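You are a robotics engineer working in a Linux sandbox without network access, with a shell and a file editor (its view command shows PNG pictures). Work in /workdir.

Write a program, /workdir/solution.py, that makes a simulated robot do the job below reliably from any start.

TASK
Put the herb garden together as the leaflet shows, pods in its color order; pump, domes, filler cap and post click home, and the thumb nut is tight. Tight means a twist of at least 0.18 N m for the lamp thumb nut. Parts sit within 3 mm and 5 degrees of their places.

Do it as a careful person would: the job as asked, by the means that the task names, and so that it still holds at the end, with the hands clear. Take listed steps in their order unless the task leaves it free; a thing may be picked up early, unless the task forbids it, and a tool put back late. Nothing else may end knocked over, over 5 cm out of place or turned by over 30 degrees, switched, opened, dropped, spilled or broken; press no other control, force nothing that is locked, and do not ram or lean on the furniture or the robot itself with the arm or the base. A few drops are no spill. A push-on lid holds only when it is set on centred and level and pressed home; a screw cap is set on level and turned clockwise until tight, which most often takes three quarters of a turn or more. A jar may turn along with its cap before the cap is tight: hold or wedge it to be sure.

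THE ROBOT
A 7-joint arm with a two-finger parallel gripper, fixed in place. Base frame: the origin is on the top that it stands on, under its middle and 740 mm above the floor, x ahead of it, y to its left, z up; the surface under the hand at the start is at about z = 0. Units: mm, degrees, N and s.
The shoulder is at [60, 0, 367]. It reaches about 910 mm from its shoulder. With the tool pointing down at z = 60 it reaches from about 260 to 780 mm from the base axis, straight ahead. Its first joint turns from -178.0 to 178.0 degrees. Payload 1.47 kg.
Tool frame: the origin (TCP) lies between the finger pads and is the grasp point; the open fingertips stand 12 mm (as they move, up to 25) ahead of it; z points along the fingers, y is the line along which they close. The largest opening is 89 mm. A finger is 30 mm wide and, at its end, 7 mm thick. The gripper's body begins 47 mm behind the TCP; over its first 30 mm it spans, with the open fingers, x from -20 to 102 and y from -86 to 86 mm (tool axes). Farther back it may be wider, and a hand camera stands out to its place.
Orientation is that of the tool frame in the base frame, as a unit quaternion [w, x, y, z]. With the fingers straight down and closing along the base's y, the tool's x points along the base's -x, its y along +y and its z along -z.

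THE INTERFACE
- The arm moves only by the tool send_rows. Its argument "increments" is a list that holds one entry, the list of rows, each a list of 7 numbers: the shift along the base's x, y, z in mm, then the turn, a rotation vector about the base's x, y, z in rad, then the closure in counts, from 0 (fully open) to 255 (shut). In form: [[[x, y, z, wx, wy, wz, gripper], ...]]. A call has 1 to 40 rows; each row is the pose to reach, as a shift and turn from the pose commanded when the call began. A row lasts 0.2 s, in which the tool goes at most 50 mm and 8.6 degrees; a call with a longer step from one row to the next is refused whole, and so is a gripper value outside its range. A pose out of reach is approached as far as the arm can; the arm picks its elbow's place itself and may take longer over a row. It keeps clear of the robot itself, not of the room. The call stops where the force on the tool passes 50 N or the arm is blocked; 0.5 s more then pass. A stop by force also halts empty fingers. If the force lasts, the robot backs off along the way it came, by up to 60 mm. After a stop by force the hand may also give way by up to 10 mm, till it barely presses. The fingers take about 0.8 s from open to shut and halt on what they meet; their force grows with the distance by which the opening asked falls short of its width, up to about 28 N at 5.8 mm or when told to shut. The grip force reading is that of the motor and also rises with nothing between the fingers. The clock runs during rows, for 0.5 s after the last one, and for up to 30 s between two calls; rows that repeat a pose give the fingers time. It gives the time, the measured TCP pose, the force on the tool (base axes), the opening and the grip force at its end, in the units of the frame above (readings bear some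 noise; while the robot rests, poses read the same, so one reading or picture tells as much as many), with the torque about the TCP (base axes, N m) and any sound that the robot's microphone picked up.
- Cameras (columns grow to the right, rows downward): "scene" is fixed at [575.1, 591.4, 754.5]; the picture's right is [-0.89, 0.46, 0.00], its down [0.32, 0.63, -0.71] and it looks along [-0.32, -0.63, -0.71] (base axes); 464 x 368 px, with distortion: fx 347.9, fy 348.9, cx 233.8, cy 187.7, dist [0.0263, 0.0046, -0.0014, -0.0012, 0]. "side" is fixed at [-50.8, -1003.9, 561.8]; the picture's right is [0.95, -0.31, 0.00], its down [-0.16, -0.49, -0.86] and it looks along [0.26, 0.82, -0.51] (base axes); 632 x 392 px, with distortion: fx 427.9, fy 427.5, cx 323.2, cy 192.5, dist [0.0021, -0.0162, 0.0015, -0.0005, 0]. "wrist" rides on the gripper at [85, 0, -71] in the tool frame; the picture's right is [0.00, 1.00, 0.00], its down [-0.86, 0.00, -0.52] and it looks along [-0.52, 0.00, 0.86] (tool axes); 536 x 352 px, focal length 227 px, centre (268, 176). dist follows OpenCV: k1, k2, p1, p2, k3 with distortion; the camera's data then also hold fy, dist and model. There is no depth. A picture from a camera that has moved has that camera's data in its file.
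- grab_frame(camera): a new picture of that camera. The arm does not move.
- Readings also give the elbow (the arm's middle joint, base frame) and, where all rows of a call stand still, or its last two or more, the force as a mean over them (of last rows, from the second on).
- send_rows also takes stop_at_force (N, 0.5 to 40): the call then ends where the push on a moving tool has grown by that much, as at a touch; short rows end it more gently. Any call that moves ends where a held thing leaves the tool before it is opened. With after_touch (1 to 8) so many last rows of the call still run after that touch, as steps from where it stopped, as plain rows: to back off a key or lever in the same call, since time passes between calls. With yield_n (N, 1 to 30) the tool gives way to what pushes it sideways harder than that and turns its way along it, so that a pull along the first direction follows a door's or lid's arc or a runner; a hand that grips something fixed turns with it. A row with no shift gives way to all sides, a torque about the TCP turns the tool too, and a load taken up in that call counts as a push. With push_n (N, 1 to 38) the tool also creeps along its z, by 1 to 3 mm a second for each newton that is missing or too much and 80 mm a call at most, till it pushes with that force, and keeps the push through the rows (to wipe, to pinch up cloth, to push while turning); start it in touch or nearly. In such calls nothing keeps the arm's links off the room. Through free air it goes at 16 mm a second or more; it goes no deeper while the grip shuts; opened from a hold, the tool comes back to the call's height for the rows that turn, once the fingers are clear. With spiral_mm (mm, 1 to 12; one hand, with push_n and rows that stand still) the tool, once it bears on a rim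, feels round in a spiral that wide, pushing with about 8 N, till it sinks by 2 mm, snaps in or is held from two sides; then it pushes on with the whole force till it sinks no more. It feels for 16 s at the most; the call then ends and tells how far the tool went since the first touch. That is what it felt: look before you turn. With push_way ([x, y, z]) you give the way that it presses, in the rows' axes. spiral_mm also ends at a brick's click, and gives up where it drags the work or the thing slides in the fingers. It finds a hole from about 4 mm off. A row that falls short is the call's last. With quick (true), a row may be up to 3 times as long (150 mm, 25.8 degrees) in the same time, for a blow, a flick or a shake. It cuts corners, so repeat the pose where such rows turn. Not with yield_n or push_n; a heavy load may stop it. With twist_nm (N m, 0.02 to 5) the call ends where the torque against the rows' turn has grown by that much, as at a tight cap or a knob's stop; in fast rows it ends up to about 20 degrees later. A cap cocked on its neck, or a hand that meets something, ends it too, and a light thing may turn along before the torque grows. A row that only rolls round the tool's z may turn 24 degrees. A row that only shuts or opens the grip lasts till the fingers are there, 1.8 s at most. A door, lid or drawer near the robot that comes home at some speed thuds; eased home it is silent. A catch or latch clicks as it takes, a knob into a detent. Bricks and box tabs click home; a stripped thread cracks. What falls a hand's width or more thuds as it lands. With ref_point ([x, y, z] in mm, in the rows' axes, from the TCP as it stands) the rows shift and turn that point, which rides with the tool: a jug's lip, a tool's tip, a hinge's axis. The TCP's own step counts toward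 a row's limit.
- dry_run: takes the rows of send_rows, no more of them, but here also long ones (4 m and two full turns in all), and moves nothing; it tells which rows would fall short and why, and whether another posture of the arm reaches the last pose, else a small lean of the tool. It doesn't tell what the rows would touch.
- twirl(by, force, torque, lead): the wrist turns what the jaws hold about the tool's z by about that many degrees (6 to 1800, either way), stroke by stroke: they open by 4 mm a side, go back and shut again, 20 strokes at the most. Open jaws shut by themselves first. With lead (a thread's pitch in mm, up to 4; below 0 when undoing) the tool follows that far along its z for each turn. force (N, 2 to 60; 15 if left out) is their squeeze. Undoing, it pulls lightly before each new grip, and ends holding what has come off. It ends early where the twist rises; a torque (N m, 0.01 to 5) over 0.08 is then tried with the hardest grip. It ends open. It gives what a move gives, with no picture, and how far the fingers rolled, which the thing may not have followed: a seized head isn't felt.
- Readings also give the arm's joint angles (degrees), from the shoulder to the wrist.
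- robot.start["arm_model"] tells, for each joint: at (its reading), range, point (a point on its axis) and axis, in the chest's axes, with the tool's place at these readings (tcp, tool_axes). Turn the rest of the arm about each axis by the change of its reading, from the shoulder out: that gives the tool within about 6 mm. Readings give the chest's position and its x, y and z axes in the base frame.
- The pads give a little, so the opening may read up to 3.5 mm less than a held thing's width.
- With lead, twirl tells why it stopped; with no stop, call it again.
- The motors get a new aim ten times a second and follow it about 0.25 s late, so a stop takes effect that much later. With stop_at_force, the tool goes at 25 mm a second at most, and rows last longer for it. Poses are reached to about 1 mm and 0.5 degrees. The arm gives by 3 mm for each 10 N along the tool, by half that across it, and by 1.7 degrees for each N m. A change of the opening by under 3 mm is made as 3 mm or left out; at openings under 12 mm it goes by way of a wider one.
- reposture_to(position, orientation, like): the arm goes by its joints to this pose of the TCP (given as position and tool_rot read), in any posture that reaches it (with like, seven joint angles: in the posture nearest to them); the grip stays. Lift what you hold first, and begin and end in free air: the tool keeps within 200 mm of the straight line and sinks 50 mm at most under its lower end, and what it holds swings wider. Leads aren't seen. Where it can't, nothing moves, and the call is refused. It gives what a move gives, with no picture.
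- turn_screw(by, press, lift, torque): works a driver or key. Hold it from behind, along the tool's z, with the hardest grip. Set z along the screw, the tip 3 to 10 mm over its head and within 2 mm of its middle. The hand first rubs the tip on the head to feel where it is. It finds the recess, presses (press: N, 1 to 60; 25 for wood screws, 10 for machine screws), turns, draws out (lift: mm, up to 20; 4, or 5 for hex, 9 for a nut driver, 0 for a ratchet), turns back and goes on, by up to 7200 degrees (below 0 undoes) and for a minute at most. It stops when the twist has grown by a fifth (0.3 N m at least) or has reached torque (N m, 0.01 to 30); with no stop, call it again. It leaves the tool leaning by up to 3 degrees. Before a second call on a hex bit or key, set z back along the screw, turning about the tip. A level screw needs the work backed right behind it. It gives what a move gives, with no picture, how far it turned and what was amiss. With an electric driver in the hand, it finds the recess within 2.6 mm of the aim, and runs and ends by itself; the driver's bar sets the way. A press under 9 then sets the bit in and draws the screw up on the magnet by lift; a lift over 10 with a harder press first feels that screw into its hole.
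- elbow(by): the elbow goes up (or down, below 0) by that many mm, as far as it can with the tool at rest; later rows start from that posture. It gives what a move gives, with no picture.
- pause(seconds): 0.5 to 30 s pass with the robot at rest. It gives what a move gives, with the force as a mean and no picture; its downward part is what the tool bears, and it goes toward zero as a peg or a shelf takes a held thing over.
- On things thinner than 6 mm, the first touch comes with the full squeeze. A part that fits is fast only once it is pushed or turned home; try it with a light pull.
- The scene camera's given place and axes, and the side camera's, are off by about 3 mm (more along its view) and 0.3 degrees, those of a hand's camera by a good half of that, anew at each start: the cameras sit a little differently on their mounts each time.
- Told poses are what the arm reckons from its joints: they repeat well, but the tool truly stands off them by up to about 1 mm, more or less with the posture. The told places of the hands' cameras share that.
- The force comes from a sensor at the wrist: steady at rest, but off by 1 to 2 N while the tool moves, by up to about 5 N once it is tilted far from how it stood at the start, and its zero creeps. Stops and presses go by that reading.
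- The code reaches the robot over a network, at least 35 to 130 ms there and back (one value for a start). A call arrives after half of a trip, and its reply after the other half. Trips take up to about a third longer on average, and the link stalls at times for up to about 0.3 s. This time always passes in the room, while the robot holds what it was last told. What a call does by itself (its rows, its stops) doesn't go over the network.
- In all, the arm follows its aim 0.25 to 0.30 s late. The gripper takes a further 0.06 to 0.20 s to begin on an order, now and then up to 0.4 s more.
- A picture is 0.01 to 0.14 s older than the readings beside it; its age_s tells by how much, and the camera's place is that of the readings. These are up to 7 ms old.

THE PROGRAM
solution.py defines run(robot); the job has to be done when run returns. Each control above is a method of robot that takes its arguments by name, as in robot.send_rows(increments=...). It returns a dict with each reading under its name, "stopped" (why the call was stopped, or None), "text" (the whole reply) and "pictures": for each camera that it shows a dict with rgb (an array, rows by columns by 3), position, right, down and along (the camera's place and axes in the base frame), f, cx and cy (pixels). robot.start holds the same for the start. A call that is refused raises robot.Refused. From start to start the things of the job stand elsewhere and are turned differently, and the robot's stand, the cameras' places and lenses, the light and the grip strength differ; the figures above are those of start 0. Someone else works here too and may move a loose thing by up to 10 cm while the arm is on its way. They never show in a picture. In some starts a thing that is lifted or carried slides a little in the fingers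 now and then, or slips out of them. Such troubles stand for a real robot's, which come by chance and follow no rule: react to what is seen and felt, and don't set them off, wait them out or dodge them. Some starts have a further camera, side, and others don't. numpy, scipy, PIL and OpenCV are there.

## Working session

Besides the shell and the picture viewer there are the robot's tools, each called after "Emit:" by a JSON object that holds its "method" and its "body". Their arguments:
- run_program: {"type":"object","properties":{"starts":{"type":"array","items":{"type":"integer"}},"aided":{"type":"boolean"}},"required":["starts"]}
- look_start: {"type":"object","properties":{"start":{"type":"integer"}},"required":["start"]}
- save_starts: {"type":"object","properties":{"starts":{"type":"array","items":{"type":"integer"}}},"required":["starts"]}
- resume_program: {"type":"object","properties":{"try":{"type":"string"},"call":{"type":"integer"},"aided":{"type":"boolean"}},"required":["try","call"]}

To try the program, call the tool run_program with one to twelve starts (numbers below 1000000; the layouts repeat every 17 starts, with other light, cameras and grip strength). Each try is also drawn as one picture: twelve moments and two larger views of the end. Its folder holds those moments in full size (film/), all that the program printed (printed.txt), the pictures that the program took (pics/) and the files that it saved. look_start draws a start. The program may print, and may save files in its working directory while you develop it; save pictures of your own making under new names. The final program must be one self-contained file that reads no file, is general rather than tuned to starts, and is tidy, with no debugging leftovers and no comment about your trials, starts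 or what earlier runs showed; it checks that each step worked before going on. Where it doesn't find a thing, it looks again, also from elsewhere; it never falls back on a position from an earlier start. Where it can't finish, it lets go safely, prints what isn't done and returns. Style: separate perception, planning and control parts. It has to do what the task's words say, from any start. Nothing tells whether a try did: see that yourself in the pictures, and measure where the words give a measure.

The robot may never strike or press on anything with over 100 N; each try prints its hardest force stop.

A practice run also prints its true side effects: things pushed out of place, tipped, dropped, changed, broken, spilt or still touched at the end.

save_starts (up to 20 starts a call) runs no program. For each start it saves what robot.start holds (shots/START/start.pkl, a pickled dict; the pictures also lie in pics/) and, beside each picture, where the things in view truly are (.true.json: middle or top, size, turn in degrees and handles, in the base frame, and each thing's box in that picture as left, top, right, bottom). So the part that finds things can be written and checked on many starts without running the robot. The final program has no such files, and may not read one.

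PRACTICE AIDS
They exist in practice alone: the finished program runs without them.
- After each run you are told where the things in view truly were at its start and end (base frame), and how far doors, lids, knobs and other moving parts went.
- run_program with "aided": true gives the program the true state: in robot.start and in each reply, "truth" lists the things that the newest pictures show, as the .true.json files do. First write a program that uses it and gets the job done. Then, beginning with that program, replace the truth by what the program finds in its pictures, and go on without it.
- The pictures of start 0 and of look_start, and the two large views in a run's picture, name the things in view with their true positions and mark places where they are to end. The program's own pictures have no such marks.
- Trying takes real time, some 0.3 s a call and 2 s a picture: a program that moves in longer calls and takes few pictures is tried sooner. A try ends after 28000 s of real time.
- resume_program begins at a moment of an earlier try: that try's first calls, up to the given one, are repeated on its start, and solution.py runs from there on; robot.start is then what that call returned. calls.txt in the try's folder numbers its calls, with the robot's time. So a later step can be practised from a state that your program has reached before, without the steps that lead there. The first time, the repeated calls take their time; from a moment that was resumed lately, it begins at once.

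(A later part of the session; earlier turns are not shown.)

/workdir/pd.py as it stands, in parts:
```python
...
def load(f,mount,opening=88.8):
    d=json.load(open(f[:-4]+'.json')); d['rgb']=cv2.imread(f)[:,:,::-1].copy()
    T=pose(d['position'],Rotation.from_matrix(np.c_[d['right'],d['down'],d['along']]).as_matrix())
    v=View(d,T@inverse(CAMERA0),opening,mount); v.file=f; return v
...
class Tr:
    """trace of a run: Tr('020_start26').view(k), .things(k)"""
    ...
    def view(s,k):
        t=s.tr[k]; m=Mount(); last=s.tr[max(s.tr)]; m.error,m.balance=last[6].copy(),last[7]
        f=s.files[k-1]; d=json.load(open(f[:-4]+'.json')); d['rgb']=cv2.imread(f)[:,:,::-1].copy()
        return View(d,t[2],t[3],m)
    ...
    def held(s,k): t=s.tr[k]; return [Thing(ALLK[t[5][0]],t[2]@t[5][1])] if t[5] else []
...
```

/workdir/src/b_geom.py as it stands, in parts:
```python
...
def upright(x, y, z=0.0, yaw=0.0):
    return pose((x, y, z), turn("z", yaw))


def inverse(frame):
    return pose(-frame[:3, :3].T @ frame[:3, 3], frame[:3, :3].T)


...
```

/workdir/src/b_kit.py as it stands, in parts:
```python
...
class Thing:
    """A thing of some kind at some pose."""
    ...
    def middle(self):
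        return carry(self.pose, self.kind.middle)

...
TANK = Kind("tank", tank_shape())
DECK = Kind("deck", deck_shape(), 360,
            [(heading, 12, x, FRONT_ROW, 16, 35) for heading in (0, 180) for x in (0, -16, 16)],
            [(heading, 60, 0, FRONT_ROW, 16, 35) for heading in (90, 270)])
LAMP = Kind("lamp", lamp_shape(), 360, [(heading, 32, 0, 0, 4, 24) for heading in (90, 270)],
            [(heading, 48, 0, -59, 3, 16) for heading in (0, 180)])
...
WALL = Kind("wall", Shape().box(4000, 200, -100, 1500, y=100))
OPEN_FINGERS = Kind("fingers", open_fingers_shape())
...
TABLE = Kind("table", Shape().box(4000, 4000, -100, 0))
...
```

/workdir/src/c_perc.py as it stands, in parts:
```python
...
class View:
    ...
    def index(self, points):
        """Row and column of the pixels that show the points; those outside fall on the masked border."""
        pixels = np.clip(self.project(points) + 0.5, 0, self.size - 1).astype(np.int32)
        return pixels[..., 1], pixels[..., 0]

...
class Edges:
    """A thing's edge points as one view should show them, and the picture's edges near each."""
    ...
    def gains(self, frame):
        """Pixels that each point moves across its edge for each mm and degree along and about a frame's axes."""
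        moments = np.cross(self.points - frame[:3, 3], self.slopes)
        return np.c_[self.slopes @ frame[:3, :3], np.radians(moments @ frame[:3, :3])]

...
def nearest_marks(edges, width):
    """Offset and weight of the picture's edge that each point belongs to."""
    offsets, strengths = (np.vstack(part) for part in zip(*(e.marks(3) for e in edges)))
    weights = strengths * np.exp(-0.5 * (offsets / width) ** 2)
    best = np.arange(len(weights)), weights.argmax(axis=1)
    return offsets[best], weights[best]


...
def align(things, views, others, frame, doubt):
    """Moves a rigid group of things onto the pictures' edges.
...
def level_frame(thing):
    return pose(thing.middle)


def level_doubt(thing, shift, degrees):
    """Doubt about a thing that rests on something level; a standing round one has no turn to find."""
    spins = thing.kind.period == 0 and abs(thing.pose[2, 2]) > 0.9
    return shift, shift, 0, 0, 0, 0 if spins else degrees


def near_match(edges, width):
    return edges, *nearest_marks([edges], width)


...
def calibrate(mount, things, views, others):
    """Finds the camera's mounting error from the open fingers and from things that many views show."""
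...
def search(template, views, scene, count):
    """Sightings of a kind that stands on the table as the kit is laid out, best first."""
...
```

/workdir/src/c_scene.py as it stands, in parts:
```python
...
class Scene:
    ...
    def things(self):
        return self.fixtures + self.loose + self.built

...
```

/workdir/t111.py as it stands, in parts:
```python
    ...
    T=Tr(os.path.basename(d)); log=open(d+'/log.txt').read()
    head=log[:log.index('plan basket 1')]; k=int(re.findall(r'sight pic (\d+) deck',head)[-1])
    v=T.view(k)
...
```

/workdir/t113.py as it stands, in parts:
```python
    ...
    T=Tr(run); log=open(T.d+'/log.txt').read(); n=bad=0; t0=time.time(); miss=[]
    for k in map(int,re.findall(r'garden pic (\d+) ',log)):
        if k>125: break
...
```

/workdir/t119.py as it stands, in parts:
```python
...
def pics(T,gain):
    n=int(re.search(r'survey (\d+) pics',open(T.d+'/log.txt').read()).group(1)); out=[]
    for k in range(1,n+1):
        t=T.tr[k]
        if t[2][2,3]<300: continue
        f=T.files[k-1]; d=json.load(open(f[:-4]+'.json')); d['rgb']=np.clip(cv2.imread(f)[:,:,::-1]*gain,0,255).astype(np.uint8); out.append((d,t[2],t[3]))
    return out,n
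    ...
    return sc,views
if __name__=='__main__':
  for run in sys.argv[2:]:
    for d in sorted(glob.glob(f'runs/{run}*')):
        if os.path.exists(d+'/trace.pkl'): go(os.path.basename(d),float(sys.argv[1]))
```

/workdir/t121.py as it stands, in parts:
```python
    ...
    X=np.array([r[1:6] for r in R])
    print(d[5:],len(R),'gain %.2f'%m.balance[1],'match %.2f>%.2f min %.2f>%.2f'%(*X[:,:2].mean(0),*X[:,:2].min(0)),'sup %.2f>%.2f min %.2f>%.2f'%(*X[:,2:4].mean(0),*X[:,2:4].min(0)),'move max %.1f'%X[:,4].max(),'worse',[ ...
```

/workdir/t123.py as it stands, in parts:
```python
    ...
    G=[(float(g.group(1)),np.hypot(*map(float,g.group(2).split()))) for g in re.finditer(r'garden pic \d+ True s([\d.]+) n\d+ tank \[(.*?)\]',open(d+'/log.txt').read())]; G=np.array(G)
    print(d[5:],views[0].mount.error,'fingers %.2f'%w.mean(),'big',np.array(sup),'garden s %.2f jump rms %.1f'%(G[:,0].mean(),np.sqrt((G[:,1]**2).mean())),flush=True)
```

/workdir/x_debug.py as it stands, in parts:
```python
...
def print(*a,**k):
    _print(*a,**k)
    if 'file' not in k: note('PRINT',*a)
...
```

```bash
cd /workdir && python3 - <<'E'
import glob,json,collections
c=collections.Counter()
for f in glob.glob('shots/*/pics/000_wrist.json')+glob.glob('runs/*/pics/000_wrist.json'):
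    d=json.load(open(f)); c[(tuple(sorted(d)),round(d['f']/3)*3,d['cx'],d['cy'])]+=1
for k,v in c.items(): print(k,v)
E
cat > t124.py <<'E'
import sys
A=sys.argv[1:]
exec(open('t119.py').read().split("if __name__")[0])
np.set_printoptions(precision=2)
for run in A:
    T=Tr(run); n=int(re.search(r'survey (\d+) pics',open(T.d+'/log.txt').read()).group(1))
    views=[T.view(k) for k in range(1,n+1) if T.tr[k][2][2,3]>300]; m=views[0].mount
    for v in views: v.mount=m
    th=T.things(n+1); bl=[t for t in th if t.kind not in (TABLE,WALL)]; big=[t for t in th if t.kind in (TANK,DECK,LAMP)]
    def rep(tag):
        o,w=nearest_marks([Edges(v,Thing(OPEN_FINGERS,v.tool),[],True) for v in views],0.6)
        print(tag,m.error,'fingers %.2f'%w.mean(),np.array([nearest_marks([Edges(v,t,bl) for v in views],0.6)[1].mean() for t in big]),[np.round(t.middle[:2],1).tolist() for t in big],flush=True)
    rep(run)
    for i in range(2): calibrate(m,big,views,bl); rep('again')
    e=Edges(views[3],Thing(OPEN_FINGERS,views[3].tool),[],True)
    O=[nearest_marks([Edges(v,Thing(OPEN_FINGERS,v.tool),[],True)],1.5) for v in views]
    print('finger offs',np.round(np.median([o for o,w in O],axis=0),1)[::2])
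    for k,v in enumerate(views):
        out=[]
        for t in big:
            s=Thing(t.kind,t.pose); fit=align([s],[v],[b for b in bl if b is not t],level_frame(s),level_doubt(s,4,1))
            if fit.count>60: out.append('%s %s s%.2f'%(t.kind.name[0],np.round((s.middle-t.middle)[:2],1),fit.support))
        print('  ',k+1,*out)
E
OMP_NUM_THREADS=1 timeout 570 python3 t124.py 050_start238
```

```text
(('age_s', 'along', 'cx', 'cy', 'down', 'f', 'position', 'right'), 228, 268.0, 176.0) 259
050_start238 [ 0.78 -1.24  0.04 -0.17  0.01  0.36] fingers 0.31 [0.64 0.74 0.72] [[438.1, -97.1], [316.2, 164.5], [249.5, -92.4]]
again [ 0.78 -1.26  0.03 -0.17  0.01  0.36] fingers 0.31 [0.63 0.74 0.72] [[438.0, -97.1], [316.2, 164.5], [249.5, -92.4]]
again [ 0.78 -1.26  0.03 -0.17  0.01  0.36] fingers 0.31 [0.63 0.74 0.72] [[438.0, -97.1], [316.2, 164.5], [249.5, -92.4]]
finger offs [-0.1 -0.2 -0.1 -0.  -0.5 -0.3 -0.1 -0.  -0.3 -0.6 -0.5 -0.3  0.   0.3  0.1  1.8  1.6  1.8  1.8 -0.8  0.3 -0.9 -1.9  1.6  2.   1.7  1.4  1.1  1.5]
   1 t [-0.1  0.5] s0.67
   2 d [-0.9 -1.4] s0.72 t [0.3 0.1] s0.85
   3 d [-0.8 -1.3] s0.78 t [-0.2  0.6] s0.77
   4 d [ 0.  -1.1] s0.75 t [-0.2  0. ] s0.71
   5 d [ 0.2 -0.3] s0.81 t [-0.1  0.3] s0.73
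   6 d [0.2 0.1] s0.81 t [-0.2 -0.1] s0.78
   7 d [ 0.1 -0. ] s0.82 t [ 0.2 -0.1] s0.85
   8 d [-0.6  0.7] s0.82
   9 d [-0.2 -0. ] s0.80
   10 d [0.2 0.3] s0.80
   11 t [0.2 0.3] s0.74
   12 t [ 0.5 -0.8] s0.74
   13
   14
```

```bash
cd /workdir && cat > t125.py <<'E'
import sys
A=sys.argv[1:]
exec(open('t119.py').read().split("if __name__")[0])
np.set_printoptions(precision=2)
for run in A:
    T=Tr(run); log=open(T.d+'/log.txt').read(); n=int(re.search(r'survey (\d+) pics',log).group(1))
    seg=log[log.index('plan basket 1'):log.index('plan dome 1')]
    ks=[int(k) for k in re.findall(r'garden pic (\d+)',seg)]
    m=T.view(1).mount; print(run,m.error,ks)
    sv=[T.view(k) for k in range(1,n+1) if T.tr[k][2][2,3]>300]; cv=[T.view(k) for k in ks]
    for v in sv+cv: v.mount=m
    def rep():
        out=[]
        for k,v in zip(ks,cv):
            th=T.things(k+1); g=[t for t in th if t.kind in (DECK,)]; oth=[t for t in th if t.kind not in (TABLE,WALL,DECK)]+T.held(k)
            fit=align(g,[v],oth,level_frame(g[0]),(4,4,0,0,0,1.5)); out.append((*g[0].middle[:2],fit.support,fit.count))
        out=np.array(out); ok=out[:,3]>40
        o,w=nearest_marks([Edges(v,Thing(OPEN_FINGERS,v.tool),[],True) for v in sv],0.6)
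        print('  ',m.error,'deck sd',out[ok,:2].std(0),'mean',out[ok,:2].mean(0),'sup %.2f'%out[ok,2].mean(),'fingers %.2f'%w.mean(),flush=True)
    rep(); e0=m.error.copy()
    # fingers alone
    for wd in (3,2,2,1.2,0.6):
        N=np.diag((0.2/np.array([2,2,2.5,.02,.02,.02]))**2); p=np.zeros(6)
        for v in sv:
            e,o,w=near_match(Edges(v,Thing(OPEN_FINGERS,v.tool),[],True),wd); g=-e.gains(v.camera); g[:,3:]=0; N=N+g.T@(g*w[:,None]); p=p+g.T@(w*o)
        m.error=m.error+np.linalg.solve(N,p)
    rep()
    th=T.things(n+1); bl=[t for t in th if t.kind not in (TABLE,WALL)]; big=[t for t in th if t.kind in (TANK,DECK,LAMP)]
    for width,fw in ((1.5,1.2),(1,1.2),(0.7,0.8),(0.6,0.6),(0.6,0.6)):
        prior=np.r_[0.2/np.array([2,2,2.5,.25,.25,.25]),np.full(9,.02)]
        S=[(near_match(Edges(v,t,bl),width),i) for i,t in enumerate(big) for v in sv]+[(near_match(Edges(v,Thing(OPEN_FINGERS,v.tool),[],True),fw),None) for v in sv[::2]]
        N,p=np.diag(prior**2),-prior**2*np.r_[m.error,np.zeros(9)]
        for (e,o,w),i in S:
            g=np.zeros((len(e.points),15)); g[:,:6]=-e.gains(e.view.camera)
            if i is not None: g[:,6+3*i:9+3*i]=e.gains(level_frame(big[i]))[:,(0,1,5)]
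            N,p=N+g.T@(g*w[:,None]),p+g.T@(w*o)
        st=np.linalg.solve(N,p); m.error=m.error+st[:6]
        for t,(x,y,yaw) in zip(big,st[6:].reshape(-1,3)): f=level_frame(t); t.pose=f@upright(x,y,0,yaw)@inverse(f)@t.pose
    rep(); print('   big',np.array([nearest_marks([Edges(v,t,bl) for v in sv],0.6)[1].mean() for t in big]))
E
OMP_NUM_THREADS=1 timeout 570 python3 t125.py 050_start238 048_start223 050_start232 045_start216 050_start236
```

```text
050_start238 [ 0.78 -1.24  0.04 -0.17  0.01  0.36] [64, 65, 69, 70, 74, 75, 79, 80, 84, 85, 89, 90, 94, 95, 99, 100]
   [ 0.78 -1.24  0.04 -0.17  0.01  0.36] deck sd [0.88 0.91] mean [233.06 -92.99] sup 0.57 fingers 0.31
   [ 0.17 -1.3   2.12 -0.17  0.01  0.36] deck sd [0.44 0.52] mean [233.27 -92.18] sup 0.70 fingers 0.42
   [ 0.26 -0.91  0.44 -0.12  0.08  0.37] deck sd [0.64 0.85] mean [232.96 -92.81] sup 0.58 fingers 0.37
   big [0.63 0.73 0.71]
048_start223 [ 1.1  -0.2   2.47 -0.18 -0.12 -0.  ] [59, 60, 64, 65, 69, 70, 74, 75, 79, 80, 84, 85, 89, 90, 94, 95]
   [ 1.1  -0.2   2.47 -0.18 -0.12 -0.  ] deck sd [0.6  1.05] mean [ 265.91 -304.08] sup 0.60 fingers 0.32
   [ 1.19 -0.23  1.79 -0.18 -0.12 -0.  ] deck sd [0.64 0.78] mean [ 265.72 -304.03] sup 0.64 fingers 0.34
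   [ 1.23 -0.36  2.49 -0.2  -0.13 -0.01] deck sd [0.68 0.96] mean [ 265.91 -303.98] sup 0.60 fingers 0.34
   big [0.69 0.74 0.76]
050_start232 [ 1.29  0.66  3.01 -0.07  0.02 -0.06] [35, 36, 40, 41, 52, 53, 57, 58, 62, 63, 67, 68, 72, 73, 77, 78]
   [ 1.29  0.66  3.01 -0.07  0.02 -0.06] deck sd [0.22 0.28] mean [314.01  54.24] sup 0.73 fingers 0.34
   [ 1.13  0.68  3.44 -0.07  0.02 -0.06] deck sd [0.27 0.28] mean [314.09  54.34] sup 0.71 fingers 0.35
   [ 1.17  0.86  2.96 -0.04  0.04 -0.06] deck sd [0.23 0.24] mean [314.03  54.25] sup 0.73 fingers 0.35
   big [0.66 0.74 0.72]
045_start216 [-1.19  0.58  3.66  0.02  0.19  0.22] [28, 29, 33, 34, 38, 39, 43, 44, 48, 49, 53, 54, 58, 59, 63, 64]
   [-1.19  0.58  3.66  0.02  0.19  0.22] deck sd [0.19 0.36] mean [ 248.24 -196.83] sup 0.73 fingers 0.35
   [-1.03  0.62  3.64  0.02  0.19  0.22] deck sd [0.21 0.3 ] mean [ 248.13 -196.92] sup 0.73 fingers 0.33
   [-1.23  0.52  3.67  0.02  0.19  0.22] deck sd [0.19 0.37] mean [ 248.27 -196.82] sup 0.73 fingers 0.36
   big [0.74 0.84 0.8 ]
050_start236 [ 0.86  1.07 -1.63  0.08  0.12  0.01] [28, 29, 33, 34, 38, 39, 43, 44, 52, 53, 57, 58, 62, 63, 67, 68]
   [ 0.86  1.07 -1.63  0.08  0.12  0.01] deck sd [0.37 0.2 ] mean [ 258.66 -200.68] sup 0.75 fingers 0.51
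   [ 0.91  0.99 -1.53  0.08  0.12  0.01] deck sd [0.42 0.18] mean [ 258.71 -200.69] sup 0.74 fingers 0.50
   [ 0.85  1.12 -1.64  0.09  0.12  0.01] deck sd [0.37 0.2 ] mean [ 258.65 -200.67] sup 0.75 fingers 0.51
   big [0.88 0.9  0.86]
```

```bash
cd /workdir && cat > t126.py <<'E'
import sys
A=sys.argv[1:]
exec(open('t119.py').read().split("if __name__")[0])
np.set_printoptions(precision=2)
for run in A:
  for d in sorted(glob.glob(f'runs/{run}*')):
    T=Tr(os.path.basename(d)); log=open(T.d+'/log.txt').read(); n=int(re.search(r'survey (\d+) pics',log).group(1))
    if 'plan dome 1' not in log: continue
    seg=log[log.index('plan basket 1'):log.index('plan dome 1')]
    ks=[int(k) for k in re.findall(r'garden pic (\d+)',seg)]
    m=T.view(1).mount
    sv=[T.view(k) for k in range(1,n+1) if T.tr[k][2][2,3]>300]; cv=[T.view(k) for k in ks]
    for v in sv+cv: v.mount=m
    def rep():
        out=[]
        for k,v in zip(ks,cv):
            th=T.things(k+1); g=[t for t in th if t.kind in (DECK,)]; oth=[t for t in th if t.kind not in (TABLE,WALL,DECK)]+T.held(k)
            fit=align(g,[v],oth,level_frame(g[0]),(4,4,0,0,0,1.5)); out.append((*g[0].middle[:2],fit.support,fit.count))
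        out=np.array(out); ok=out[:,3]>40
        return np.hypot(*out[ok,:2].std(0)),out[ok,2].mean()
    a=rep(); e0=m.error.copy()
    for wd in (3,2,2,1.2,0.6):
        N=np.diag((0.2/np.array([2,2,2.5,.02,.02,.02]))**2); p=np.zeros(6)
        for v in sv:
            e,o,w=near_match(Edges(v,Thing(OPEN_FINGERS,v.tool),[],True),wd); g=-e.gains(v.camera); g[:,3:]=0; N=N+g.T@(g*w[:,None]); p=p+g.T@(w*o)
        m.error=m.error+np.linalg.solve(N,p)
    b=rep(); dd=m.error-e0; m.error=e0+dd/2; c=rep()
    print(d[5:],dd[:3],'sd %.2f %.2f %.2f  sup %.2f %.2f %.2f'%(a[0],c[0],b[0],a[1],c[1],b[1]),flush=True)
E
(OMP_NUM_THREADS=1 timeout 570 python3 t126.py 050 045 040 > a.log 2>&1 &) ; OMP_NUM_THREADS=1 timeout 570 python3 t126.py 048 042 039 > b.log 2>&1; sleep 10; cat a.log b.log; cat a.log b.log | sed -E 's/.*sd//; s/sup//' | python3 -c "
import sys,numpy as np; a=np.loadtxt(sys.stdin); print(a.mean(0).round(3))"
```

```text
050_start231 [ 0.02 -0.22  0.89] sd 0.40 0.37 0.36  sup 0.82 0.82 0.78
050_start232 [-0.16  0.01  0.43] sd 0.36 0.35 0.39  sup 0.73 0.72 0.71
050_start233 [ 0.02 -0.01  0.39] sd 0.45 0.47 0.51  sup 0.76 0.74 0.73
050_start235 [-0.08 -0.04  0.27] sd 0.57 0.61 0.66  sup 0.68 0.66 0.64
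050_start236 [ 0.05 -0.08  0.11] sd 0.42 0.45 0.46  sup 0.75 0.75 0.74
050_start237 [ 0.02 -0.14  0.33] sd 0.34 0.37 0.39  sup 0.78 0.77 0.75
050_start238 [-0.6  -0.06  2.07] sd 1.26 0.94 0.68  sup 0.57 0.65 0.70
045_start216 [ 0.17  0.05 -0.02] sd 0.40 0.38 0.36  sup 0.73 0.73 0.73
045_start217 [-1.24 -1.72 -0.7 ] sd 1.91 0.92 0.78  sup 0.72 0.71 0.69
045_start218 [ 0.06 -0.09 -0.16] sd 0.55 0.51 0.50  sup 0.71 0.71 0.72
045_start219 [-0.07  0.28 -0.19] sd 0.60 0.54 0.50  sup 0.68 0.70 0.70
045_start220 [0.   0.02 0.51] sd 0.51 0.50 0.49  sup 0.78 0.78 0.78
045_start221 [-0.07 -0.15  0.51] sd 0.43 0.45 0.49  sup 0.79 0.78 0.76
045_start222 [-0.13 -0.06  0.57] sd 0.47 0.48 0.51  sup 0.81 0.78 0.74
045_start229 [-0.1   0.04  0.66] sd 0.36 0.37 0.42  sup 0.80 0.78 0.75
040_start105 [ 0.06 -0.    0.72] sd 0.72 0.76 0.87  sup 0.78 0.77 0.75
040_start113 [-0.    0.15 -0.2 ] sd 1.12 1.14 1.16  sup 0.70 0.71 0.71
040_start130 [-0.12 -0.49  0.34] sd 0.40 0.50 0.69  sup 0.73 0.70 0.67
040_start82 [ 0.   -0.16  0.38] sd 0.53 0.62 0.78  sup 0.73 0.71 0.68
040_start86 [-0.03  0.17  0.06] sd 0.44 0.44 0.41  sup 0.80 0.80 0.80
040_start88 [ 0.11 -0.01  0.29] sd 0.63 0.61 0.59  sup 0.79 0.79 0.79
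040_start90 [-0.25  0.12  1.27] sd 0.40 0.38 0.59  sup 0.77 0.78 0.75
048_start223 [ 0.09 -0.03 -0.68] sd 1.21 1.05 1.01  sup 0.60 0.62 0.64
048_start224 [0.  0.  0.3] sd 0.51 0.54 0.57  sup 0.74 0.73 0.71
048_start225 [-0.02 -0.01  0.15] sd 0.31 0.31 0.31  sup 0.76 0.76 0.76
048_start226 [-0.09 -0.19  0.37] sd 0.52 0.59 0.66  sup 0.76 0.73 0.70
048_start227 [-0.04  0.01  0.92] sd 0.38 0.34 0.33  sup 0.76 0.78 0.76
048_start228 [-0.   -0.09  0.5 ] sd 0.59 0.56 0.58  sup 0.76 0.75 0.72
048_start230 [-0.06 -0.07  0.91] sd 0.44 0.42 0.76  sup 0.78 0.76 0.70
048_start234 [-0.1  -0.05  0.02] sd 0.40 0.41 0.44  sup 0.79 0.78 0.78
042_start200 [-0.06 -0.2   0.93] sd 0.49 0.57 0.57  sup 0.79 0.81 0.80
042_start201 [0.03 0.1  0.65] sd 0.50 0.51 0.59  sup 0.77 0.76 0.75
042_start202 [ 0.06 -0.03  0.14] sd 0.44 0.44 0.44  sup 0.72 0.71 0.70
042_start203 [-0.04 -0.04  0.26] sd 0.55 0.54 0.54  sup 0.77 0.76 0.75
042_start204 [0.09 0.06 0.46] sd 0.54 0.54 0.57  sup 0.77 0.76 0.75
042_start205 [-0.02 -0.05  0.73] sd 0.45 0.42 0.40  sup 0.82 0.82 0.81
042_start206 [-0.14  0.17  0.47] sd 0.40 0.44 0.52  sup 0.79 0.79 0.79
042_start207 [0.05 0.07 0.27] sd 0.88 0.91 0.95  sup 0.75 0.74 0.74
039_start73 [-0.02 -0.33  0.64] sd 0.59 0.63 0.73  sup 0.75 0.72 0.68
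039_start74 [-0.04 -0.05  0.44] sd 0.40 0.41 0.44  sup 0.76 0.74 0.72
039_start76 [ 0.09 -0.02  0.24] sd 0.60 0.61 0.62  sup 0.75 0.74 0.73
039_start78 [ 0.05 -0.01  0.91] sd 0.49 0.41 0.39  sup 0.81 0.83 0.82
039_start80 [ 0.09 -0.03  0.9 ] sd 0.46 0.43 0.45  sup 0.78 0.76 0.72
039_start81 [-0.06 -0.05 -0.42] sd 0.68 0.61 0.56  sup 0.78 0.80 0.81
039_start94 [-0.09  0.15  0.36] sd 0.38 0.32 0.28  sup 0.81 0.80 0.78
039_start96 [0.08 0.04 0.25] sd 0.22 0.24 0.28  sup 0.82 0.81 0.80
[0.559 0.531 0.556 0.757 0.752 0.739]
```

```bash
cd /workdir && ls && wc -l src/*.py && cat build.py && cat t126.py | head -80
```

```text
a.log
b.log
backup
build.py
c1.log
c2.log
cache.py
cs.py
dbg.py
dev.py
drops.pkl
drops.py
e1.py
e2.py
e3.py
e80.py
e81.py
e82.py
e83.py
e84.py
e85.py
ed.py
ends.py
ex.py
ex2.py
ex3.py
lint.py
m1.py
m2.py
m3.py
m4.py
m5.py
m6.py
m7.py
m8.py
meas.py
mock.py
mont.py
o1.log
o1.py
o2.log
old
p1.py
p2.py
p3.py
p4.py
p5.py
pd.py
pf.py
pics
q1.py
q2.pkl
q2.py
q3.py
q4.py
q5.pkl
q5.py
raw.py
runs
s1.py
sc
shots
show.py
sl.py
solution.py
src
st.py
start0
sv.py
t1.py
t10.py
t100.py
t101.py
t102.py
t103.py
t104.py
t105.py
t106.py
t107.py
t108.py
t109.py
t11.py
t110.py
t111.py
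t112.py
t113.py
t114.py
t115.py
t116.py
t117.py
t118.py
t119.py
t12.py
t120.py
t121.py
t122.py
t123.py
t124.py
t125.py
t126.py
t13.py
t14.py
t2.py
t3.py
t34.py
t4.py
t41.py
t48.py
t5.py
t50.py
t51.py
t52.py
t53.py
t54.py
t6.py
t60.py
t61.py
t62.py
t63.py
t64.py
t7.py
t70.py
t71.py
t72.py
t73.py
t74.py
t75.py
t76.py
t77.py
t78.py
t79.py
t8.py
t80.py
t81.py
t82.py
t83.py
t84.py
t85.py
t86.py
t87.py
t88.py
t89.py
t9.py
t90.py
t91.py
t92.py
t93.py
t94.py
t95.py
t96.py
t97.py
t98.py
t99.py
up.py
v
ver.py
x_aim.py
x_debug.py
x_deck.py
x_dry.py
x_e.py
x_e1.py
x_fault.py
x_peck.py
x_pinch.py
x_stand.py
x_survey.py
x_t.py
z1.py
z2.py
    21 src/a_head.py
   241 src/b_geom.py
   239 src/b_kit.py
   474 src/c_perc.py
   338 src/c_scene.py
   209 src/c_seek.py
   123 src/d_kin.py
   444 src/e_plan.py
   164 src/e_step.py
   174 src/f_ctrl.py
   538 src/g_job.py
  2965 total
import sys,glob
parts=[f for f in sorted(glob.glob('/workdir/src/*.py')) if not (len(sys.argv)>1 and '/g_' in f and 'nojob' in sys.argv)]
s=''.join(open(f).read() for f in parts)
for a in sys.argv[1:]:
    if a.endswith('.py'): s+='\n\n'+open(a).read()
open('/workdir/solution.py','w').write(s); print(len(s.split('\n')),'lines')
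import sys
A=sys.argv[1:]
exec(open('t119.py').read().split("if __name__")[0])
np.set_printoptions(precision=2)
for run in A:
  for d in sorted(glob.glob(f'runs/{run}*')):
    T=Tr(os.path.basename(d)); log=open(T.d+'/log.txt').read(); n=int(re.search(r'survey (\d+) pics',log).group(1))
    if 'plan dome 1' not in log: continue
    seg=log[log.index('plan basket 1'):log.index('plan dome 1')]
    ks=[int(k) for k in re.findall(r'garden pic (\d+)',seg)]
    m=T.view(1).mount
    sv=[T.view(k) for k in range(1,n+1) if T.tr[k][2][2,3]>300]; cv=[T.view(k) for k in ks]
    for v in sv+cv: v.mount=m
    def rep():
        out=[]
        for k,v in zip(ks,cv):
            th=T.things(k+1); g=[t for t in th if t.kind in (DECK,)]; oth=[t for t in th if t.kind not in (TABLE,WALL,DECK)]+T.held(k)
            fit=align(g,[v],oth,level_frame(g[0]),(4,4,0,0,0,1.5)); out.append((*g[0].middle[:2],fit.support,fit.count))
        out=np.array(out); ok=out[:,3]>40
        return np.hypot(*out[ok,:2].std(0)),out[ok,2].mean()
    a=rep(); e0=m.error.copy()
    for wd in (3,2,2,1.2,0.6):
        N=np.diag((0.2/np.array([2,2,2.5,.02,.02,.02]))**2); p=np.zeros(6)
        for v in sv:
            e,o,w=near_match(Edges(v,Thing(OPEN_FINGERS,v.tool),[],True),wd); g=-e.gains(v.camera); g[:,3:]=0; N=N+g.T@(g*w[:,None]); p=p+g.T@(w*o)
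        m.error=m.error+np.linalg.solve(N,p)
    b=rep(); dd=m.error-e0; m.error=e0+dd/2; c=rep()
    print(d[5:],dd[:3],'sd %.2f %.2f %.2f  sup %.2f %.2f %.2f'%(a[0],c[0],b[0],a[1],c[1],b[1]),flush=True)
```

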